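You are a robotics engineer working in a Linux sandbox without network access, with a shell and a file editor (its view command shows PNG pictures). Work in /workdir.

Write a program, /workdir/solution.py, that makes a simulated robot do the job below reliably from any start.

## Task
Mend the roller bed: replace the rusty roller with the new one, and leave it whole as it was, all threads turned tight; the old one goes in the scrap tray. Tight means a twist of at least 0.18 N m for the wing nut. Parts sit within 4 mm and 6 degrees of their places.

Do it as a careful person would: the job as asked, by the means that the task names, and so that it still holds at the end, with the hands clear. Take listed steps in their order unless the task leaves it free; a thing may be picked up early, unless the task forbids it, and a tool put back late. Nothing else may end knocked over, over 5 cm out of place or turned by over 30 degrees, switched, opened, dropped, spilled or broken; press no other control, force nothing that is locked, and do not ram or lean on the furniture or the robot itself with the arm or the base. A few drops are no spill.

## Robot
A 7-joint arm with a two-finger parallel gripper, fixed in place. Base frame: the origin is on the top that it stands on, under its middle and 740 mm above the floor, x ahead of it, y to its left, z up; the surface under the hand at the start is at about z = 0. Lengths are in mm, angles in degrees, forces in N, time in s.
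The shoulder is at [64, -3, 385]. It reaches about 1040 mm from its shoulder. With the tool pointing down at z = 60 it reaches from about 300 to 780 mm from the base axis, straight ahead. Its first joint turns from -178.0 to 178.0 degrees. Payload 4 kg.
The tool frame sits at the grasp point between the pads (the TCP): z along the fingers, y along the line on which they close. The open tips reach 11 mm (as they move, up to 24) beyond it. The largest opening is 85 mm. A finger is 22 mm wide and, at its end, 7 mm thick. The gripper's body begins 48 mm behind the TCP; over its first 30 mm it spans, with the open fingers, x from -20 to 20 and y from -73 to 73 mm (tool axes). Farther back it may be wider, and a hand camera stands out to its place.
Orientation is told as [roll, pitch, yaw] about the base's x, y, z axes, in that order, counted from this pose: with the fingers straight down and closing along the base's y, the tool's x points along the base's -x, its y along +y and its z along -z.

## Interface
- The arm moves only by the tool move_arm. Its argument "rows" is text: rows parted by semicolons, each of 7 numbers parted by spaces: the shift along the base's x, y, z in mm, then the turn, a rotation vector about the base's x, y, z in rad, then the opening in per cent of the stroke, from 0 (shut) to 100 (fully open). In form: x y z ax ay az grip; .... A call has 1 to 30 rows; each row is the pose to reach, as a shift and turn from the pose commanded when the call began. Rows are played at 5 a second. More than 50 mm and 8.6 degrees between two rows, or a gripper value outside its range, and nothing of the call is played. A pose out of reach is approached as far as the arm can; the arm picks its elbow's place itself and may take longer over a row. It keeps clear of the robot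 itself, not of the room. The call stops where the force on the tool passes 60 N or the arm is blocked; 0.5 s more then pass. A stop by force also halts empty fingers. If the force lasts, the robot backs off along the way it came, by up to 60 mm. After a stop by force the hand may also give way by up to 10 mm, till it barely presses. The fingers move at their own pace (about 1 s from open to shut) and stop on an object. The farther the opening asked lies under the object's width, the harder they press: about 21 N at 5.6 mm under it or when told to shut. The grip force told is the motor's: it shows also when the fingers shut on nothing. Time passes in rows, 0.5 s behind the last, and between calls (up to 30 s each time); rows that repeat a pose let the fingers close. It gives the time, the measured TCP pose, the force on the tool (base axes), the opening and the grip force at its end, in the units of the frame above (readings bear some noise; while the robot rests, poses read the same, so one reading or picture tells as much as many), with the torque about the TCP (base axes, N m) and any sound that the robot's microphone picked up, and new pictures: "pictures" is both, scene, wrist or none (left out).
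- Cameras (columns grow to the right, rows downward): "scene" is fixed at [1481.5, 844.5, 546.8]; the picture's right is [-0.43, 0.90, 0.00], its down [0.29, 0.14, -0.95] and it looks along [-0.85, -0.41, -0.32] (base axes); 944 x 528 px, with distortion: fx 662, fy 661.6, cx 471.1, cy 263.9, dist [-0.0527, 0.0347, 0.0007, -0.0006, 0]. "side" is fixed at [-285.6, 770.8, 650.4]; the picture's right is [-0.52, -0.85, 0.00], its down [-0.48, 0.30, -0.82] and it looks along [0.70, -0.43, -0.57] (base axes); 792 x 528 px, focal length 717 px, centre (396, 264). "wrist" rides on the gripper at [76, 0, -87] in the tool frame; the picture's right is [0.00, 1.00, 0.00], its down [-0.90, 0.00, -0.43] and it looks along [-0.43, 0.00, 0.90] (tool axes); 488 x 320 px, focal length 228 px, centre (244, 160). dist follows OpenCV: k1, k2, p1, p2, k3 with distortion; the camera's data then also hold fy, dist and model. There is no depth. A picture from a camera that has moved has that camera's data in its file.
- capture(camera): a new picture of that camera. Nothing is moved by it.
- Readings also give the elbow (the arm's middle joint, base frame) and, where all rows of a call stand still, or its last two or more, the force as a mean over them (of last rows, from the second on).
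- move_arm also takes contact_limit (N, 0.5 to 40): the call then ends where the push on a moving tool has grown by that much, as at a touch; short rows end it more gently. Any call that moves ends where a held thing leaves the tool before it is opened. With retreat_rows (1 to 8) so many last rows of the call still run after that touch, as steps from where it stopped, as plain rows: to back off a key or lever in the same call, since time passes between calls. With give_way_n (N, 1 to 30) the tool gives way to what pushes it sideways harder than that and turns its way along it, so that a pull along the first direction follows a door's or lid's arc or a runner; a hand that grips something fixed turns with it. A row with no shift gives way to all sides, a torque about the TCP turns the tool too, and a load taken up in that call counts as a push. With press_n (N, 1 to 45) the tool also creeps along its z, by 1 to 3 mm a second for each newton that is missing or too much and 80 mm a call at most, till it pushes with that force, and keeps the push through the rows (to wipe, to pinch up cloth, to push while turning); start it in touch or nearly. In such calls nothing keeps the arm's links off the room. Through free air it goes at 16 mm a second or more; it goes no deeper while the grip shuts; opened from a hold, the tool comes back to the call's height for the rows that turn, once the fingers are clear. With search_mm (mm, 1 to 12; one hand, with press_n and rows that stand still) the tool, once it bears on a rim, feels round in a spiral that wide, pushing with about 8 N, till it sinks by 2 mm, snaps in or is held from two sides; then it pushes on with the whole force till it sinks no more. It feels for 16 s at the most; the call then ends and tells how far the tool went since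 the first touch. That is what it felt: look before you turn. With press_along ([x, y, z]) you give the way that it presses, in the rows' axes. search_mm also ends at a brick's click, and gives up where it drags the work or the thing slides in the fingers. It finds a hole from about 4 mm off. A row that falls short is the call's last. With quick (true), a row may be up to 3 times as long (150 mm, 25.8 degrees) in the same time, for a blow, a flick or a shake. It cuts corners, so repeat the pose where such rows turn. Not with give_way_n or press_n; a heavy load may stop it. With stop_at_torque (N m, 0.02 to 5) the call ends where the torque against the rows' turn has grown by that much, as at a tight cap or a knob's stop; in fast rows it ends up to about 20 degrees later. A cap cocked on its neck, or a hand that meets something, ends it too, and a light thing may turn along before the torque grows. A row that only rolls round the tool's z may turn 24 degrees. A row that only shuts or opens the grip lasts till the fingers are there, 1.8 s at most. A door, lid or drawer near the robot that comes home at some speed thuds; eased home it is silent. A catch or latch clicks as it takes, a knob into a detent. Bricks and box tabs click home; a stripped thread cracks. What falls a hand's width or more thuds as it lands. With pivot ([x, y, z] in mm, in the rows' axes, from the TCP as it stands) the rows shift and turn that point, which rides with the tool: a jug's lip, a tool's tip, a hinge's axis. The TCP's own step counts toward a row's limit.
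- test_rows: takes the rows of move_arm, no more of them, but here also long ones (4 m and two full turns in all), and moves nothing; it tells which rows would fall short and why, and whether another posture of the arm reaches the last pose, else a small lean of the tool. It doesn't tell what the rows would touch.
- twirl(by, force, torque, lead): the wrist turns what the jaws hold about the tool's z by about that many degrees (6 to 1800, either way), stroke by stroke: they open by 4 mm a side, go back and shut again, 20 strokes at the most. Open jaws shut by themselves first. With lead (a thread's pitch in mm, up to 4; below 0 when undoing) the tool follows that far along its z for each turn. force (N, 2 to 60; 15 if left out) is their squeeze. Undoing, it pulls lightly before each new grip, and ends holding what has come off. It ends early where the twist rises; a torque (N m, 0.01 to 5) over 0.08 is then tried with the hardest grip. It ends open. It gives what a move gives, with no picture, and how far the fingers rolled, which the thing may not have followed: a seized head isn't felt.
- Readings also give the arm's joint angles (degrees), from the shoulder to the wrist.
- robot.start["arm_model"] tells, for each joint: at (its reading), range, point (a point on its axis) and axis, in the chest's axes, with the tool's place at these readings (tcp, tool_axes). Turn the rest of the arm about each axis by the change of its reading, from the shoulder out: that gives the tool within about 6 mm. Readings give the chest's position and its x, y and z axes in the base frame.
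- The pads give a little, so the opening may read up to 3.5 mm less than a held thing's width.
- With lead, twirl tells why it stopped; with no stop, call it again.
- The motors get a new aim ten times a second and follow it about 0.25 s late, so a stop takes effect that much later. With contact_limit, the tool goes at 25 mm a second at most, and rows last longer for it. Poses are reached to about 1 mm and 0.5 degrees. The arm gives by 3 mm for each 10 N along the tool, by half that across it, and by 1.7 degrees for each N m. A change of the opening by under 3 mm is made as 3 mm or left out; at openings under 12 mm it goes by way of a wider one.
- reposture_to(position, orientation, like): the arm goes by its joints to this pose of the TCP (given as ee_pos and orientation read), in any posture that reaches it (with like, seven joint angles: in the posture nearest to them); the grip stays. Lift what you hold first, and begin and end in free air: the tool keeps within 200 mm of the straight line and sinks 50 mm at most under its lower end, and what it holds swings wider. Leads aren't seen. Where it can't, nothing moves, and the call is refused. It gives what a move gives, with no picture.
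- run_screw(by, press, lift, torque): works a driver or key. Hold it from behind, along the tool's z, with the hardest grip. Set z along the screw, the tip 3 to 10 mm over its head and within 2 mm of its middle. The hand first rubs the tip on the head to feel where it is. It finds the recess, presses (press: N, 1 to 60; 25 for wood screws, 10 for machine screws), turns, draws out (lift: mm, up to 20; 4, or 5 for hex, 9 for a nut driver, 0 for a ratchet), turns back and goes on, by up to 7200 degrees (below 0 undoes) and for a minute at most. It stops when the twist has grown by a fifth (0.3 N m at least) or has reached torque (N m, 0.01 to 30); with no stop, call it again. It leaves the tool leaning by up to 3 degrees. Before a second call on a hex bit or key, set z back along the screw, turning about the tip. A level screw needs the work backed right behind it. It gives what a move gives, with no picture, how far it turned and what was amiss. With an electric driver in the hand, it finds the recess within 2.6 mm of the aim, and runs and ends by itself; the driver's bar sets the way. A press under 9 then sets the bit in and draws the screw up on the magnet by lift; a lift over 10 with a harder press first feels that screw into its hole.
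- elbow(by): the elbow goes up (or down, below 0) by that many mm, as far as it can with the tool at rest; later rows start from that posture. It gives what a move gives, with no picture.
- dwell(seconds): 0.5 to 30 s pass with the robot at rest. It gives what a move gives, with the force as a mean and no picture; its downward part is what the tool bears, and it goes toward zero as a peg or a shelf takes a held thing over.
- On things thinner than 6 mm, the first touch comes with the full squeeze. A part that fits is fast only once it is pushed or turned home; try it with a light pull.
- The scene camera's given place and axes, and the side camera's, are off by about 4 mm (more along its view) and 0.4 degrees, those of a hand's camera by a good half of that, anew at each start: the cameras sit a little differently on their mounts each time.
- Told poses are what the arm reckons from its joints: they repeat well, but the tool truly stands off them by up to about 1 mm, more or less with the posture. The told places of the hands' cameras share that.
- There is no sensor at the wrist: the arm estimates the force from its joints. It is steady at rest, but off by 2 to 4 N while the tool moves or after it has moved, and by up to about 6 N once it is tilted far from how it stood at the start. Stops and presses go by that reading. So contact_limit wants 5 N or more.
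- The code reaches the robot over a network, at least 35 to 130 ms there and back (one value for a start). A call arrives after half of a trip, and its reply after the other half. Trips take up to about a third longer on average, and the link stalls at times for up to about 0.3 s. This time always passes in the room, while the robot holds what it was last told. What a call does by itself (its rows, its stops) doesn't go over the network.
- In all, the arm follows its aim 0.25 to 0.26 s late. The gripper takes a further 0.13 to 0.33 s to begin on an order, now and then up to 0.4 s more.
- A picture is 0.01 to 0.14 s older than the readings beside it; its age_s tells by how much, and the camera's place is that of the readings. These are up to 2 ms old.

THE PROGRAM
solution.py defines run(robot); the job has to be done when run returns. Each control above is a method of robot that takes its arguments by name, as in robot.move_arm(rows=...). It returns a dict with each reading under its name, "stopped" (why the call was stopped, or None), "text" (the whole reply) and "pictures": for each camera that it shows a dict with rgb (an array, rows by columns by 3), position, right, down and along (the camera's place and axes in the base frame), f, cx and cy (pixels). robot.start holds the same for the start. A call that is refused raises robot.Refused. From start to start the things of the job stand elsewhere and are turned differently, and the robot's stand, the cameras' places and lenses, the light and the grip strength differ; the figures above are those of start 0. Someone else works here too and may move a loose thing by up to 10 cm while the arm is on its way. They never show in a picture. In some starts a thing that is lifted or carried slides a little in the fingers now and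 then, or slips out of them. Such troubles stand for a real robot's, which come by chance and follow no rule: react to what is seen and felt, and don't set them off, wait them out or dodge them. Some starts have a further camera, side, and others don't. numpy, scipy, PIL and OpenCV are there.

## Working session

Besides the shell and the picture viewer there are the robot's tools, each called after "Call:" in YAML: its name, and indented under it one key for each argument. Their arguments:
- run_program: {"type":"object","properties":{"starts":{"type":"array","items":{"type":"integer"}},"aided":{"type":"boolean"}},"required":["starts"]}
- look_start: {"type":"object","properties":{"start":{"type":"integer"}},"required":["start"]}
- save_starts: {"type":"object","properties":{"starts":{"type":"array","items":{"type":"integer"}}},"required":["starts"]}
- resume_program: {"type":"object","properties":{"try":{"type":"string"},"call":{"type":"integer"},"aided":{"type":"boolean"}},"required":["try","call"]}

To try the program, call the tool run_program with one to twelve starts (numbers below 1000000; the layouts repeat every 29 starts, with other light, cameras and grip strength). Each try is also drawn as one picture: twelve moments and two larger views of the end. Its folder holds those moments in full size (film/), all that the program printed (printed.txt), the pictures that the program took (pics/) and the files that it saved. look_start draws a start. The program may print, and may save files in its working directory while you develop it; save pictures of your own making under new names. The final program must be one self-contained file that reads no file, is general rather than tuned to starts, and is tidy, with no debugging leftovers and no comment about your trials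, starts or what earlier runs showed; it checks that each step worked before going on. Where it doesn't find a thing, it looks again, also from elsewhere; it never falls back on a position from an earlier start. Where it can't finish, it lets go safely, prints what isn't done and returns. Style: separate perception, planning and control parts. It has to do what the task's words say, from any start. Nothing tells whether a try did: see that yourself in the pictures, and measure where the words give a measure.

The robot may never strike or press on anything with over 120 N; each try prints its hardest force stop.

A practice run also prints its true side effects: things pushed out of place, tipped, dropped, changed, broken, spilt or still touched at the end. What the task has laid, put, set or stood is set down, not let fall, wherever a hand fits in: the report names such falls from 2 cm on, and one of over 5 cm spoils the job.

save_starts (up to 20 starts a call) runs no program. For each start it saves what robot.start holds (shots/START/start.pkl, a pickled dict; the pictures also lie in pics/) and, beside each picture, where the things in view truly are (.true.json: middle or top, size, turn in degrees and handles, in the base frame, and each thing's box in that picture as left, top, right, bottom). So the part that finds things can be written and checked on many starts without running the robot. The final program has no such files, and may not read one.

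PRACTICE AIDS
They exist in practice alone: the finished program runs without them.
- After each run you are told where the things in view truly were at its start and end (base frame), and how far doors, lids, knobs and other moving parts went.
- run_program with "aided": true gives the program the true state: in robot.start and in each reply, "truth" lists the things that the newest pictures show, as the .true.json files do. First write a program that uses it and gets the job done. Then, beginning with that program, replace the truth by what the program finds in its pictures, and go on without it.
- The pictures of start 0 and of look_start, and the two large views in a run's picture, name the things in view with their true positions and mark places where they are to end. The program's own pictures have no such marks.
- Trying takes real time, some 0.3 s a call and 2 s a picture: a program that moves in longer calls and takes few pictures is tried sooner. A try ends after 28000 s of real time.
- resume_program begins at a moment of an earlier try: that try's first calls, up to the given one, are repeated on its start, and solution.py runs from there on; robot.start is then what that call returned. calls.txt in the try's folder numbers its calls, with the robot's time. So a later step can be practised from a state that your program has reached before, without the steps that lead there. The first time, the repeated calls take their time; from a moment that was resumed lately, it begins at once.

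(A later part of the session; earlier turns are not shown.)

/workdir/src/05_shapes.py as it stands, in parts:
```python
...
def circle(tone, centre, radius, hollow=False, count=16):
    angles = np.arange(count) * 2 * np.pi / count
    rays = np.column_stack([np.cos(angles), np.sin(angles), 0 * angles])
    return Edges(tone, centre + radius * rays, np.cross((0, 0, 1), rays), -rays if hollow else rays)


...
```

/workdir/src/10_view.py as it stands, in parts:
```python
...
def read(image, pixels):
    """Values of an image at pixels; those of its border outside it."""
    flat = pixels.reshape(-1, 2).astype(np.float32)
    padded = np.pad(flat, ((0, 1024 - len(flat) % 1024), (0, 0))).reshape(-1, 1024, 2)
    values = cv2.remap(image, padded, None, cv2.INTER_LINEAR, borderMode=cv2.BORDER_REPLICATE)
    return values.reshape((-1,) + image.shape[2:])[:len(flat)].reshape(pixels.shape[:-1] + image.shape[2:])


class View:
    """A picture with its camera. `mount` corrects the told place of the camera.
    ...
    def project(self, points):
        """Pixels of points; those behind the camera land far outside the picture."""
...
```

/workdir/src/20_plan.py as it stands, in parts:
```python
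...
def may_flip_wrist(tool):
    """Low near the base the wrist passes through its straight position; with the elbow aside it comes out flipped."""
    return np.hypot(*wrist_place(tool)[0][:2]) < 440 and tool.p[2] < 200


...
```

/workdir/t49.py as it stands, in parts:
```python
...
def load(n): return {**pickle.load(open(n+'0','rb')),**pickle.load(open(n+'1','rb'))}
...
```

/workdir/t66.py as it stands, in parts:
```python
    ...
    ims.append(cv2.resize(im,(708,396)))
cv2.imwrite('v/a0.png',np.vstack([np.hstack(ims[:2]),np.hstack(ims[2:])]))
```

View /workdir/start0/pics/000_scene.png

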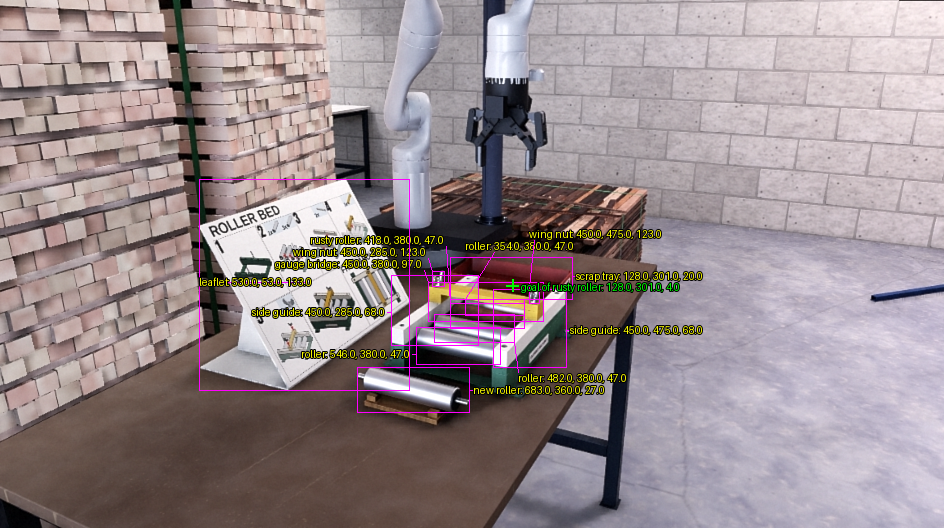

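View /workdir/start0/pics/000_side.png

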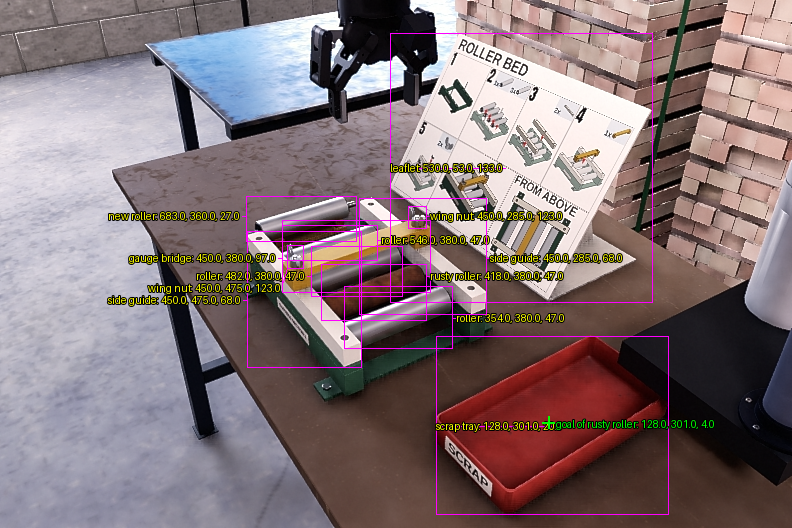

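```bash
cd /workdir; cat lib.py; cat > t67.py <<'E'
from lib import *
import json,glob
tiles=[]
for k in range(0,29):
    j=json.load(open(f'shots/{k}/pics/000_scene.json')); im=cv2.imread(f'shots/{k}/pics/000_scene.png')
    v=View(dict(j,rgb=im[...,::-1]))
    print(k,np.round(j['position']))
    c=v.project(np.array([[-20,130,260.]]))[0].astype(int)
    im=cv2.resize(im,None,fx=2,fy=2,interpolation=cv2.INTER_CUBIC)
    for z in range(152,500,60):
        for xy,col in (((0,150),(0,0,255)),((60,0),(0,255,0))):
            u=v.project(np.array([[*xy,z]],float))[0]*2+.5; cv2.circle(im,tuple(int(x) for x in u),2,col,-1)
    im=cv2.copyMakeBorder(im,300,300,300,300,cv2.BORDER_CONSTANT)
    x,y=c*2+300
    t=im[y-140:y+160,x-150:x+150].copy(); cv2.putText(t,str(k),(5,20),0,0.7,(0,255,255),2); tiles.append(t)
tiles=tiles[:20]
cv2.imwrite('v/a0.png',np.vstack([np.hstack(tiles[i:i+5]) for i in range(0,20,5)]))
E
python3 t67.py | tr '\n' ';'
```

```text
import glob,pickle,numpy as np,cv2,time,util,mont
exec(''.join(open(f).read() for f in sorted(glob.glob('/workdir/src/*.py'))),globals())
def surveys():
    for f in sorted(glob.glob('/workdir/runs/01[34]_start*/survey.pkl')):
        yield int(f.split('start')[1].split('/')[0]),pickle.load(open(f,'rb'))
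def tr(T,name): return [t for t in T if t['name']==name]
def draw(view,pose,outline,k=2,col=(0,0,255),im=None):
    if im is None: im=cv2.resize(np.asarray(view.picture['rgb'])[...,::-1].copy(),None,fx=k,fy=k,interpolation=cv2.INTER_CUBIC)
    for e in outline(pose.local(view.camera.p)):
        for u in view.project(pose(e.points)):
            cv2.circle(im,tuple(np.round(((u+.5)*k-.5)*16).astype(int).tolist()),12,col,-1,cv2.LINE_AA,4)
    return im
def sview(d,mount=np.zeros(6)):
    T=tool_pose(d['reading'])
    return View(d['pic'],mount).behind(moved(finger_boxes(d['reading']['gripper_width']),T),True)
import os
def fitted():
    if os.path.exists('/workdir/v/fitted.pkl'): F=pickle.load(open('/workdir/v/fitted.pkl','rb'))
    else: F={}
    for i,S in surveys():
        if i not in F:
            vs=[sview(d) for d in S['data']]
            r1,q1=fit_edges(vs[:1],bed_outline,spot_bed(vs[:1])[0],(10,10,0,0,0,5))
            p,q=fit_edges(vs,bed_outline,r1,(5,5,1,.2,.2,2),mount_slack=(2.5,2.5,2.5,.3,.3,.3))
            F[i]=(p.p,p.R,vs[0].mount); pickle.dump(F,open('/workdir/v/fitted.pkl','wb'))
        T=util.load(i)[1]+[t for d in S['data'] for t in d['truth']]; p=Pose(*F[i][:2])
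        if p.local(tr(T,'rusty roller')[0]['centre'])[0]<0: p=p@Pose.flat(0,0,180)
        yield i,S,[sview(d,F[i][2]) for d in S['data']],p,T
def looks(run):
    d=sorted(glob.glob('/workdir/runs/%s*'%run))[0]
    L=pickle.load(open(d+'/looks.pkl','rb'))
    F=sorted(glob.glob(d+'/pics/*_wrist.png'),key=lambda f:int(os.path.basename(f).split('_')[0]))
    F=[f for f in F if not os.path.basename(f).startswith('000')]
    F=F[len(F)-len(L):] if len(F)>len(L) else F
    for l,f in zip(L,F):
        l['file']=f; l['T']=Pose(*l['tool'])
    return {l['n']:l for l in L}
def lview(l,mask=True,mount=None):
    pic=dict(l['pic'],rgb=cv2.imread(l['file'])[...,::-1])
    v=View(pic,l['mount'] if mount is None else mount); v.picture=pic
    return v.behind(moved(finger_boxes(l['width']),l['T']),True) if mask else v
0 [1482.  844.  547.];1 [1310.  503.  390.];2 [1350. -230.  394.];3 [1592.  574.  592.];4 [-727.  908.  601.];5 [1078.  820.  498.];6 [1536.  655.  504.];7 [453. 842. 470.];8 [1215.  650.  430.];9 [2081. -689.  873.];10 [ 72. 692. 488.];11 [1349.  522.  390.];12 [ -96. -408.  408.];13 [-802. -346.  622.];14 [1883.  993.  773.];15 [1418.  808.  593.];16 [1322. -355.  441.];17 [ 648. 1321.  445.];18 [1316. -416.  389.];19 [-687.  307.  491.];20 [ 404. -400.  481.];21 [536. 761. 523.];22 [ 195. 1078.  556.];23 [-440. -330.  376.];Traceback (most recent call last):
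  File "/workdir/t67.py", line 15, in <module>
    t=im[y-140:y+160,x-150:x+150].copy(); cv2.putText(t,str(k),(5,20),0,0.7,(0,255,255),2); tiles.append(t)
                                          ~~~~~~~~~~~^^^^^^^^^^^^^^^^^^^^^^^^^^^^^^^^^^^^^
cv2.error: OpenCV(4.12.0) :-1: error: (-5:Bad argument) in function 'putText'
> Overload resolution failed:
>  - Layout of the output array img is incompatible with cv::Mat
>  - Expected Ptr<cv::UMat> for argument 'img'
```

View /workdir/v/a0.png

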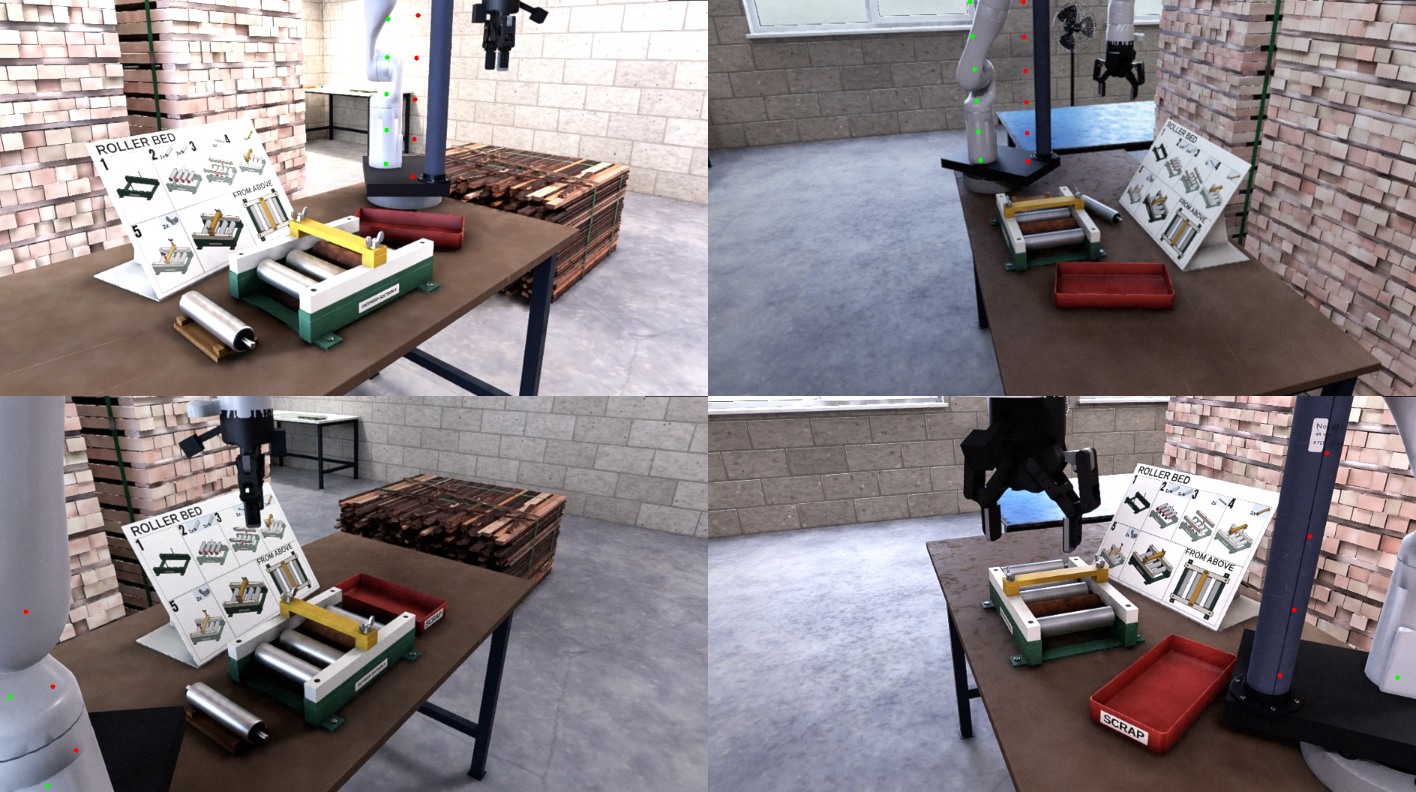

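```bash
cd /workdir; cat > t67.py <<'E'
from lib import *
import json,glob
tiles=[]
for k in range(0,40):
  for cam in ('scene',):
    if not os.path.exists(f'shots/{k}/pics/000_{cam}.json'): continue
    j=json.load(open(f'shots/{k}/pics/000_{cam}.json')); im=cv2.imread(f'shots/{k}/pics/000_{cam}.png')
    v=View(dict(j,rgb=im[...,::-1]))
    c=v.project(np.array([[-20,130,220.]]))[0].astype(int)
    if not(20<c[0]<920 and 0<c[1]<500): continue
    im=cv2.resize(im,None,fx=2,fy=2,interpolation=cv2.INTER_CUBIC)
    for z in range(152,500,60):
        for xy,col in (((-60,150),(0,0,255)),((60,0),(0,255,0))):
            u=v.project(np.array([[*xy,z]],float))[0]*2+.5; cv2.circle(im,tuple(int(x) for x in u),2,col,-1)
    im=cv2.copyMakeBorder(im,300,300,300,300,cv2.BORDER_CONSTANT)
    x,y=c*2+300
    t=im[y-140:y+160,x-150:x+150].copy(); cv2.putText(t,str(k)+str(np.round(j['position'][:2]).astype(int)),(5,20),0,0.7,(0,255,255),2); tiles.append(t)
tiles=tiles[:20]
cv2.imwrite('v/a0.png',np.vstack([np.hstack(tiles[i:i+5]) for i in range(0,20,5)]))
E
python3 t67.py
```

```text
(no output)
```

View /workdir/v/a0.png

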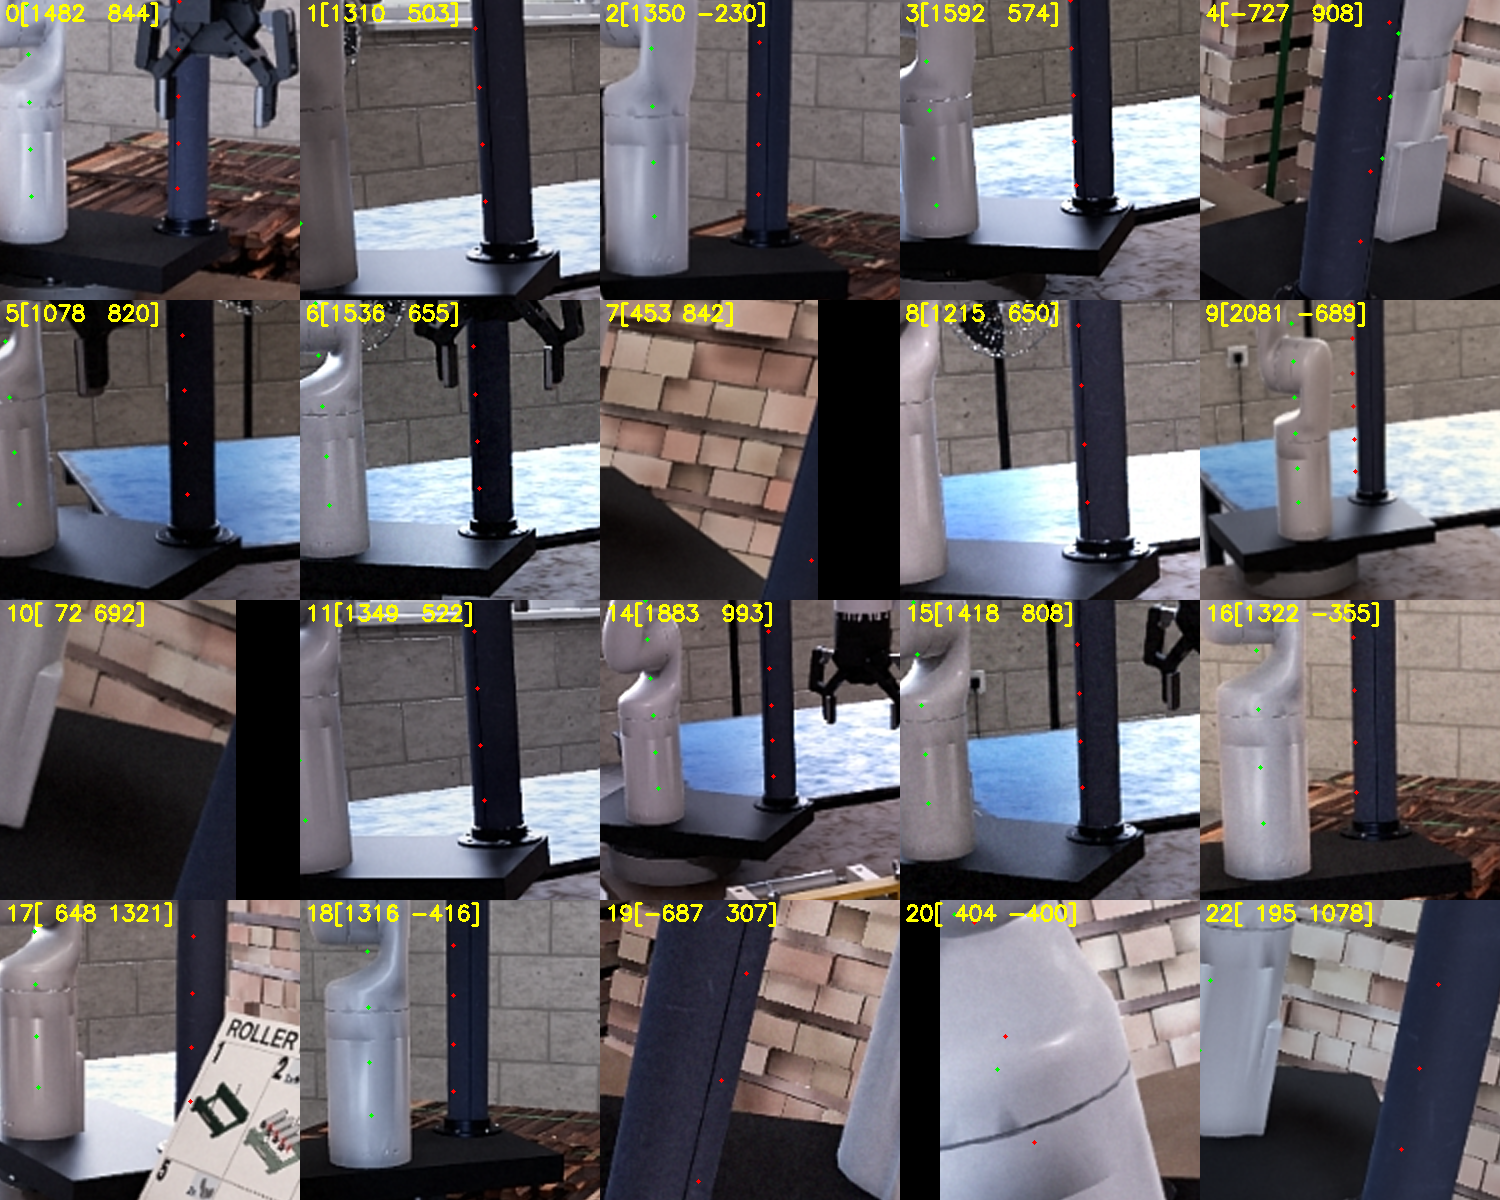

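```bash
cd /workdir; python3 - <<'E'
s=open('t67.py').read()
s=s.replace("for xy,col in (((-60,150),(0,0,255)),((60,0),(0,255,0))):","d=np.array(j['position'][:2])-(-68,172); d=np.array([-d[1],d[0]])/np.hypot(*d)\n        for xy,col in (((-68,172),(0,0,255)),(tuple((-68,172)+30*d),(0,255,255)),(tuple((-68,172)-30*d),(0,255,255)),((60,0),(0,255,0))):")
open('t67.py','w').write(s)
E
python3 t67.py; grep -n "raise_elbow\|def back_off\|may_flip_wrist" src/*.py; sed -n 1,138p src/30_control.py
```

```text
src/20_plan.py:66:def may_flip_wrist(tool):
src/30_control.py:92:    def raise_elbow(self, within):
src/30_control.py:102:        self.raise_elbow(35)
src/40_hand.py:51:            if may_flip_wrist(self.arm.aim) and may_flip_wrist(target):
src/40_hand.py:52:                self.arm.raise_elbow(12)
src/40_hand.py:54:                self.arm.raise_elbow(35)
src/40_hand.py:63:            arm.raise_elbow(35)
src/40_hand.py:71:    def back_off(self):


# ======================================================================================
# Control
# ======================================================================================

def tool_pose(reading):
    R = Rotation.from_euler("xyz", reading["orientation"], degrees=True).as_matrix()
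    return Pose(reading["ee_pos"], R @ TOOL_DOWN)


class Arm:
    """Moves the tool to poses in the base frame. `pose` is where it is, `aim` where it was told to be."""

    STROKE, MOST_ROWS = 85.0, 30
    STILL = (np.zeros(3), np.zeros(3))

    def __init__(self, robot):
        self.robot, self.mount = robot, np.zeros(6)
        self.note(robot.start)
        self.aim, self.samples = self.pose, 1
        self.opening = min(self.width, self.STROKE)

    def note(self, reading):
        self.reading, self.pose, self.joints = reading, tool_pose(reading), reading["joint angles"]
        self.width, self.lift, self.twist = reading["gripper_width"], reading["force"][2], reading["wrist_torque"][2]

    def call(self, control, **arguments):
        try:
            self.note(control(**arguments))
        except self.robot.Refused as refusal:
            raise Blocked(f"the robot refused a move ({refusal})") from refusal

    def play(self, steps, **options):
        """One call; steps are (shift, rotation vector) from the aim. True if the last one was reached."""
        grip = float(np.clip(100 * self.opening / self.STROKE, 0, 100))
        rows = ";".join(" ".join(f"{v:.4f}" for v in (*shift, *spin, grip)) for shift, spin in steps)
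        self.call(self.robot.move_arm, rows=rows, **options)
        shift, spin = steps[-1]
        goal = Pose(self.aim.p + shift, Rotation.from_rotvec(spin).as_matrix() @ self.aim.R)
        stopped = self.reading["stopped"] or ""
        arrived = not stopped and goal.near(self.pose, 10, 5)
        if "row's line" in stopped and np.any(shift):
            goal = self.aim.toward(goal, np.dot(self.pose.p - self.aim.p, shift) / np.dot(shift, shift))
            known = goal.near(self.pose, 3, 3)
        else:
            known = arrived and "out of reach" not in self.reading["text"]
        self.aim, self.samples = (goal, self.samples) if known else (self.pose, 1)
        return arrived

    def settle(self):
        """After a move through free air: let the measured pose correct what is known of the aim."""
        self.samples = min(self.samples + 1, 6)
        self.aim = self.aim.toward(self.pose, 1 / self.samples)

    def follow(self, poses, **options):
        """Pass through closely spaced poses. True if the last one was reached."""
        poses = list(poses)
        while poses:
            steps = []
            while poses and len(steps) < self.MOST_ROWS and (not steps or self.aim.angle(poses[0]) < 170):
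                pose = poses.pop(0)
                steps.append((pose.p - self.aim.p, Rotation.from_matrix(pose.R @ self.aim.R.T).as_rotvec()))
            if not self.play(steps, **options):
                return False
        return True

    def move(self, target):
        return self.follow(line(self.aim, target))

    def rise_to(self, height):
        """Go up if the tool is lower than this. True if it is about that high then."""
        if self.aim.p[2] < height - 5:
            self.move(within_reach(self.aim.at_height(height)))
        return self.aim.p[2] > height - 20

    def feel(self, target, force):
        """Move straight and slowly, stopping at a push of this force. True if the target was reached."""
        return self.follow(line(self.aim, target), contact_limit=force)

    def roll(self, degrees, rise=0.0, step=20.0, **options):
        """Turn the upright tool about its axis, anticlockwise from above. True if it got all the way."""
        count = int(np.ceil(abs(degrees) / step))
        return self.play([(np.array([0, 0, rise * t]), np.array([0, 0, np.radians(degrees * t)]))
                          for t in np.arange(1, count + 1) / count], **options)

    def seek_hole(self, force, spread):
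        """Press down and feel round in a spiral till what is held sinks in."""
        self.play([self.STILL] * 2, press_n=force, search_mm=spread)
        self.aim, self.samples = self.pose, 0

    def raise_elbow(self, within):
        """Bring the elbow within some degrees of the upright plane through the shoulder and the wrist."""
        for _ in range(4):
            if abs(self.joints[2]) > within:
                self.call(self.robot.elbow, by=100)

    def unwind(self):
        """Turn the upright hand to the middle of its range and bring the elbow up."""
        if abs(self.joints[6]) > 100:
            self.roll(-self.joints[6])
        self.raise_elbow(35)

    @property
    def wrist_flipped(self):
        return self.joints[5] < 0

    def reposture(self, tool):
        """Go by the joints to an upright pose of the tool, in the usual posture. The hand may swing out on the way."""
        orientation = Rotation.from_matrix(tool.R @ TOOL_DOWN.T).as_euler("xyz", degrees=True)
        like = [bearing(tool.p), 20, 0, 100, 0, 60, wrist_angle(tool)]
        self.call(self.robot.reposture_to, position=tool.p.tolist(), orientation=orientation.tolist(), like=like)
        self.aim, self.samples = self.pose, 1

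    def set_opening(self, opening):
        """Drive the fingers to an opening and wait till they rest; returns their width."""
        self.opening = opening
        for _ in range(3):
            before = self.width
            self.play([self.STILL])
            if abs(self.width - opening) < 3.5 or abs(self.width - before) < 0.3 or (opening == 0 and self.gripping):
                break
        return self.width

    @property
    def gripping(self):
        return self.reading["grip_force"] > 12

    def look(self):
        """What the hand camera sees past the fingers."""
        self.play([self.STILL], pictures="wrist")
        fingers = moved(finger_boxes(self.width), self.pose)
        return View(self.reading["pictures"]["wrist"], self.mount).behind(fingers, wholly=True)

    def fixed_views(self):
        """New pictures of the cameras in the room."""
        names = [name for name in self.robot.start["pictures"] if name != "wrist"]
        return [View(self.robot.capture(camera=name)["pictures"][name]) for name in names]
```

View /workdir/v/a0.png

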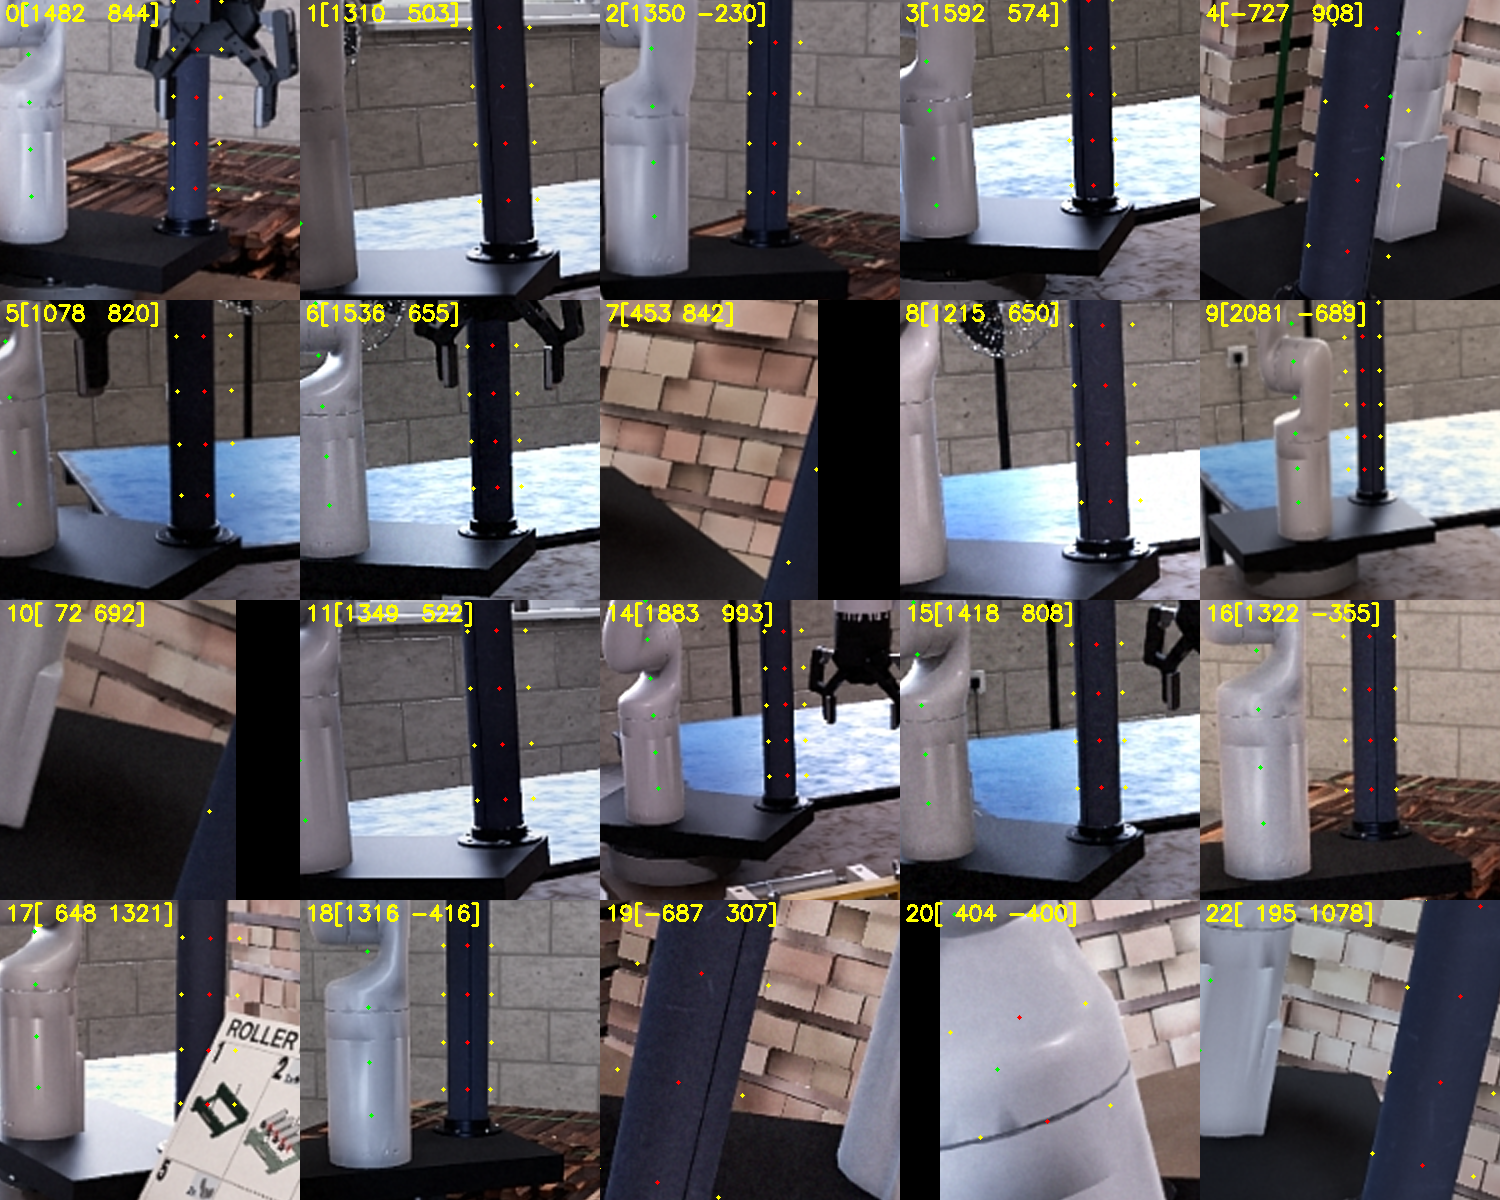

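```bash
cd /workdir; ls runs/062_start222/film; tail -40 runs/062_start222/all.txt | cut -c1-230; sed -n 1,110p src/40_hand.py
```

```text
00_0s.png
01_28s.png
02_74s.png
03_93s.png
04_120s.png
05_151s.png
06_192s.png
07_241s.png
08_299s.png
09_352s.png
10_438s.png
11_523s.png
#256 t480.5 [-200.9  258.1  101.7][179.9   0.   82.6] aim [-200.8  258.1  101.7][179.9   0.   82.6] F [0.2, 0.3, -1.0] T [0.03, 0.18, -0.08] w 52.5 [131.  40.  -5. 122.  11.  19. -63.] 
#257 t481.3 [-200.9  258.1  101.7][179.9   0.   82.6] aim [-200.9  258.1  101.7][179.9   0.   82.6] F [0.2, 0.4, -1.1] T [0.03, 0.2, -0.08] w 52.5 [131.  40.  -5. 122.  11.  19. -63.] 
#258 t482.9 [-200.9  258.1  101.7][179.9   0.   82.7] aim [-200.9  258.1  101.7][179.9   0.   82.6] F [0.2, 0.3, -1.0] T [0.04, 0.19, -0.09] w 52.5 [131.  40.  -5. 122.  11.  19. -63.] 
#259 t483.8 [-200.9  258.1  101.7][179.9   0.   82.6] aim [-200.9  258.1  101.7][179.9   0.   82.6] F [0.1, 0.4, -0.9] T [0.04, 0.18, -0.08] w 52.5 [131.  40.  -5. 122.  11.  19. -63.] 
#260 t484.6 [-200.8  258.1  101.7][179.9   0.   82.6] aim [-200.9  258.1  101.7][179.9   0.   82.6] F [0.2, 0.2, -1.0] T [0.06, 0.19, -0.09] w 52.5 [131.  40.  -5. 122.  11.  19. -63.] 
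#261 t486.2 [-200.9  258.1  101.7][179.9   0.   82.7] aim [-200.8  258.1  101.7][179.9   0.   82.6] F [0.3, 0.4, -1.0] T [0.03, 0.21, -0.08] w 52.5 [131.  40.  -5. 122.  11.  19. -63.] 
#262 t487.1 [-200.9  258.1  101.7][179.9   0.   82.7] aim [-200.8  258.1  101.7][179.9   0.   82.6] F [0.2, 0.3, -1.0] T [0.04, 0.19, -0.08] w 52.5 [131.  40.  -5. 122.  11.  19. -63.] 
#263 t487.9 [-200.8  258.1  101.7][179.9   0.   82.6] aim [-200.9  258.1  101.7][179.9   0.   82.7] F [0.2, 0.3, -1.0] T [0.06, 0.18, -0.08] w 52.5 [131.  40.  -5. 122.  11.  19. -63.] 
#264 t489.5 [-200.8  258.1  101.7][179.9   0.   82.6] aim [-200.8  258.1  101.7][179.9   0.   82.6] F [0.2, 0.3, -1.0] T [0.04, 0.19, -0.07] w 52.5 [131.  40.  -5. 122.  11.  19. -63.] 
#265 t490.4 [-200.9  258.1  101.7][179.9   0.   82.6] aim [-200.8  258.1  101.7][179.9   0.   82.6] F [0.1, 0.3, -1.1] T [0.06, 0.17, -0.07] w 52.5 [131.  40.  -5. 122.  11.  19. -63.] 
#266 t491.2 [-200.9  258.1  101.7][179.9   0.   82.7] aim [-200.9  258.1  101.7][179.9   0.   82.6] F [0.2, 0.3, -1.0] T [0.04, 0.18, -0.08] w 52.5 [131.  40.  -5. 122.  11.  19. -63.] 
#267 t492.9 [-200.8  258.1  101.7][179.9   0.   82.6] aim [-200.9  258.1  101.7][179.9   0.   82.7] F [0.3, 0.4, -1.1] T [0.04, 0.18, -0.08] w 52.5 [131.  40.  -5. 122.  11.  19. -63.] 
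#268 t493.8 [-200.9  258.1  101.7][179.9   0.   82.6] aim [-200.9  258.1  101.7][179.9   0.   82.7] F [0.4, 0.4, -1.1] T [0.04, 0.2, -0.09] w 52.5 [131.  40.  -5. 122.  11.  19. -63.] 
#269 t494.6 [-200.9  258.1  101.7][179.9   0.   82.6] aim [-200.9  258.1  101.7][179.9   0.   82.6] F [0.3, 0.4, -1.0] T [0.05, 0.2, -0.08] w 52.5 [131.  40.  -5. 122.  11.  19. -63.] 
#270 t496.2 [-200.9  258.1  101.7][179.9   0.   82.7] aim [-200.9  258.1  101.7][179.9   0.   82.6] F [0.5, 0.3, -1.1] T [0.05, 0.21, -0.09] w 52.5 [131.  40.  -5. 122.  11.  19. -63.] 
#271 t497.0 [-200.8  258.1  101.7][179.9   0.   82.6] aim [-200.9  258.1  101.7][179.9   0.   82.6] F [0.3, 0.3, -1.0] T [0.06, 0.18, -0.08] w 52.5 [131.  40.  -5. 122.  11.  19. -63.] 
#272 t497.9 [-200.8  258.1  101.7][179.9   0.   82.6] aim [-200.8  258.1  101.7][179.9   0.   82.6] F [0.3, 0.3, -1.1] T [0.05, 0.19, -0.08] w 52.5 [131.  40.  -5. 122.  11.  19. -63.] 
#273 t499.6 [-200.9  258.1  101.7][179.9   0.   82.7] aim [-200.8  258.1  101.7][179.9   0.   82.6] F [0.4, 0.4, -1.0] T [0.05, 0.21, -0.08] w 52.5 [131.  40.  -5. 122.  11.  19. -63.] 
#274 t500.4 [-200.9  258.1  101.7][179.9   0.   82.7] aim [-200.8  258.1  101.7][179.9   0.   82.6] F [0.2, 0.4, -1.2] T [0.04, 0.17, -0.08] w 52.5 [131.  40.  -5. 122.  11.  19. -63.] 
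#275 t501.2 [-200.9  258.1  101.7][179.9   0.   82.6] aim [-200.9  258.1  101.7][179.9   0.   82.7] F [0.4, 0.5, -1.0] T [0.04, 0.21, -0.09] w 52.5 [131.  40.  -5. 122.  11.  19. -63.] 
#276 t502.9 [-200.8  258.1  101.7][179.9   0.   82.6] aim [-200.9  258.1  101.7][179.9   0.   82.6] F [0.3, 0.4, -1.1] T [0.04, 0.18, -0.08] w 52.5 [131.  40.  -5. 122.  11.  19. -63.] 
#277 t503.7 [-200.8  258.1  101.7][179.9   0.   82.6] aim [-200.9  258.1  101.7][179.9   0.   82.6] F [0.3, 0.4, -1.0] T [0.04, 0.2, -0.07] w 52.5 [131.  40.  -5. 122.  11.  19. -63.] 
#278 t504.5 [-200.9  258.1  101.7][179.9   0.   82.6] aim [-200.8  258.1  101.7][179.9   0.   82.6] F [0.4, 0.4, -1.0] T [0.04, 0.2, -0.09] w 52.5 [131.  40.  -5. 122.  11.  19. -63.] 
#279 t506.3 [-200.8  258.1  101.7][179.9   0.   82.6] aim [-200.9  258.1  101.7][179.9   0.   82.6] F [0.4, 0.4, -1.0] T [0.05, 0.2, -0.07] w 52.5 [131.  40.  -5. 122.  11.  19. -63.] 
#280 t507.1 [-200.8  258.1  101.7][179.9   0.   82.6] aim [-200.9  258.1  101.7][179.9   0.   82.6] F [0.4, 0.4, -1.1] T [0.04, 0.21, -0.08] w 52.5 [131.  40.  -5. 122.  11.  19. -63.] 
#281 t508.0 [-200.9  258.1  101.7][179.9   0.   82.6] aim [-200.8  258.1  101.7][179.9   0.   82.6] F [0.3, 0.3, -1.0] T [0.06, 0.18, -0.08] w 52.5 [131.  40.  -5. 122.  11.  19. -63.] 
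#282 t509.6 [-200.9  258.1  101.7][179.9   0.   82.6] aim [-200.9  258.1  101.7][179.9   0.   82.6] F [0.4, 0.4, -1.1] T [0.06, 0.19, -0.09] w 52.5 [131.  40.  -5. 122.  11.  19. -63.] 
#283 t510.5 [-200.8  258.1  101.7][179.9   0.   82.6] aim [-200.9  258.1  101.7][179.9   0.   82.6] F [0.4, 0.4, -1.0] T [0.05, 0.2, -0.08] w 52.5 [131.  40.  -5. 122.  11.  19. -63.] 
#284 t511.3 [-200.8  258.1  101.7][179.9   0.   82.6] aim [-200.8  258.1  101.7][179.9   0.   82.6] F [0.3, 0.2, -1.1] T [0.07, 0.17, -0.08] w 52.5 [131.  40.  -5. 122.  11.  19. -63.] 
#285 t513.0 [-200.9  258.1  101.7][179.9   0.   82.7] aim [-200.8  258.1  101.7][179.9   0.   82.6] F [0.4, 0.4, -1.0] T [0.04, 0.21, -0.07] w 52.5 [131.  40.  -5. 122.  11.  19. -63.] 
#286 t513.9 [-200.8  258.1  101.7][179.9   0.   82.6] aim [-200.8  258.1  101.7][179.9   0.   82.6] F [0.4, 0.4, -1.1] T [0.04, 0.21, -0.07] w 52.5 [131.  40.  -5. 122.  11.  19. -63.] 
#287 t514.7 [-200.8  258.1  101.7][179.9   0.   82.6] aim [-200.8  258.1  101.7][179.9   0.   82.6] F [0.5, 0.4, -1.1] T [0.04, 0.22, -0.07] w 52.5 [131.  40.  -5. 122.  11.  19. -63.] 
#288 t516.4 [-200.9  258.1  101.7][179.9   0.   82.6] aim [-200.8  258.1  101.7][179.9   0.   82.6] F [0.5, 0.4, -1.0] T [0.03, 0.22, -0.07] w 52.5 [131.  40.  -5. 122.  11.  19. -63.] 
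#289 t517.2 [-200.9  258.1  101.7][179.9   0.   82.7] aim [-200.8  258.1  101.7][179.9   0.   82.6] F [0.5, 0.4, -1.1] T [0.04, 0.22, -0.07] w 52.5 [131.  40.  -5. 122.  11.  19. -63.] 
#290 t518.0 [-200.9  258.1  101.7][179.9   0.   82.6] aim [-200.9  258.1  101.7][179.9   0.   82.7] F [0.6, 0.4, -1.0] T [0.04, 0.22, -0.07] w 52.5 [131.  40.  -5. 122.  11.  19. -63.] 
#291 t519.8 [-200.8  258.1  101.7][179.9   0.   82.6] aim [-200.9  258.1  101.7][179.9   0.   82.6] F [0.5, 0.4, -1.1] T [0.05, 0.22, -0.08] w 52.5 [131.  40.  -5. 122.  11.  19. -63.] 
#292 t520.6 [-200.9  258.1  101.7][179.9   0.   82.6] aim [-200.9  258.1  101.7][179.9   0.   82.6] F [0.5, 0.4, -1.3] T [0.03, 0.22, -0.08] w 52.5 [131.  40.  -5. 122.  11.  19. -63.] 
#293 t521.4 [-200.9  258.1  101.7][179.9   0.   82.7] aim [-200.9  258.1  101.7][179.9   0.   82.6] F [0.4, 0.4, -1.0] T [0.04, 0.22, -0.07] w 52.5 [131.  40.  -5. 122.  11.  19. -63.] 
#294 t522.3 [-200.9  258.1  101.7][179.9   0.   82.6] aim [-200.9  258.1  101.7][179.9   0.   82.7] F [0.5, 0.3, -1.0] T [0.05, 0.23, -0.08] w 52.5 [131.  40.  -5. 122.  11.  19. -63.] 
#295 t523.1 [-200.8  258.1  101.7][179.9   0.   82.6] aim [-200.9  258.1  101.7][179.9   0.   82.6] F [0.4, 0.6, -1.0] T [0.01, 0.21, -0.07] w 52.5 [131.  40.  -5. 122.  11.  19. -63.] 


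# ======================================================================================
# Skills: looking, taking and putting
# ======================================================================================

class Worker:
    """Handles things with the arm, checks each step and keeps the world up to date."""

    TOUCH, PUSH, PULL = 8.0, 12.0, 25.0
    NUDGES = [(0, 0, 0), (0, 0, 0), (0.9, 0, 0), (-0.9, 0, 0), (0, 0.9, 0), (0, -0.9, 0), (0, 0, 0.5), (0, 0, -0.5),
              (1.8, 0, 0), (-1.8, 0, 0), (0, 1.8, 0), (0, -1.8, 0)]

    def __init__(self, arm, world):
        self.arm, self.world = arm, world
        self.held = self.hold = self.held_width = None

    # ---- moving ----

    @property
    def held_pose(self):
        return level(self.held.kind, self.arm.pose @ self.hold)

    def riding(self):
        """The boxes that move with the tool: of the hand, of the held thing and of the room that it may sag into."""
        sags = () if not self.held else (0,) if self.held.kind.small else (0, SAG)
        return hand_boxes(self.arm.width) + [box for sag in sags
                                             for box in moved(self.held.kind.boxes, self.hold.raised(sag))]

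    def take_hold(self, thing, hold):
        """Note that the fingers have shut on a thing, which lies at `hold` in the tool's frame."""
        self.held, self.hold, self.held_width = thing, hold, min(thing.kind.width, self.arm.width)

    def release(self):
        """Note that the held thing is out of the hand, and lies on the bench under it."""
        thing, pose = self.held, self.held_pose
        thing.pose, self.held = Pose.flat(*pose.p[:2], pose.yaw, thing.kind.lying_z), None
        return thing

    def check_hold(self):
        if self.held and self.arm.width < max(self.held_width - 5, 1.5):
            raise Lost(self.release())

    def travel(self, target):
        for leg in plan_route(self.world, self.held, self.arm.aim, target, self.riding()):
            arrived = self.arm.follow(leg)
            self.check_hold()
            if not arrived:
                raise Blocked("the hand did not get through")
            self.arm.settle()
            if may_flip_wrist(self.arm.aim) and may_flip_wrist(target):
                self.arm.raise_elbow(12)
            elif leans(self.arm.aim):
                self.arm.raise_elbow(35)

    def mend_posture(self):
        """Undo a flip of the wrist, high over all things."""
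        arm = self.arm
        if arm.wrist_flipped:
            arm.move(arm.aim.turned("z", arm.joints[6] - np.clip(arm.joints[6], -145, 145)))
            self.travel(within_reach(straightened(arm.aim).at_height(HIGH_UP)))
        if arm.wrist_flipped:
            arm.raise_elbow(35)
            arm.reposture(arm.pose)

    def feel(self, target, force):
        arrived = self.arm.feel(target, force)
        self.check_hold()
        return arrived

    def back_off(self):
        """Draw the hand back from what it is at; if it is not carrying anything, it opens first."""
        arm = self.arm
        if not self.held and arm.opening == 0:
            arm.set_opening(min(arm.width + 12, Arm.STROKE))
        arm.feel(within_reach(arm.aim.raised(HOVER) if self.held else arm.aim.backed(HOVER)), self.PULL)

    # ---- looking ----

    def look_for(self, thing):
        """A view that heeds what all else that is known hides."""
        view = self.arm.look().behind(self.world.boxes(thing, self.held))
        self.check_hold()
        return view.behind(moved(self.held.kind.boxes, self.held_pose), wholly=True) if self.held else view

    def look_from(self, point, distance, heading, thing):
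        """A view of a point from about this distance, or None if the hand cannot get there."""
        tool = plan_look(point, distance, heading, self.riding(), self.world.obstacles(self.held))
        if tool is None:
            return None
        try:
            self.travel(tool)
        except Blocked:
            self.mend_posture()
            return None
        return self.look_for(thing)

    def locate(self, thing):
        """Find a thing that is not where it was: from above that place, from higher up, then from all around."""
        kind, last, world = thing.kind.upright or thing.kind, thing.pose, self.world
        around = Solids(world.boxes(thing)), Solids(world.boxes(thing, *world.knockable(thing)))
        first, close, spread = (190, 110, 20) if kind is NUT else (280, 190, 60)
        looks = [(last.p * (1, 1, 0), first, 170), (last.p * (1, 1, 0), 330, 300)]
        looks += [(world.bed(offset), first + 30, 220) for offset in grid((0, -260, 260), (-130, 190), [0])]
        if not self.held:
            self.arm.set_opening(Arm.STROKE)
        best = Sighting(FAINT, None, None)
        for point, distance, radius in looks:
            view = self.look_from(point, distance, last.yaw + 90, thing)
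            seen = view and search_fallen([view], kind, point, radius, *around)
```

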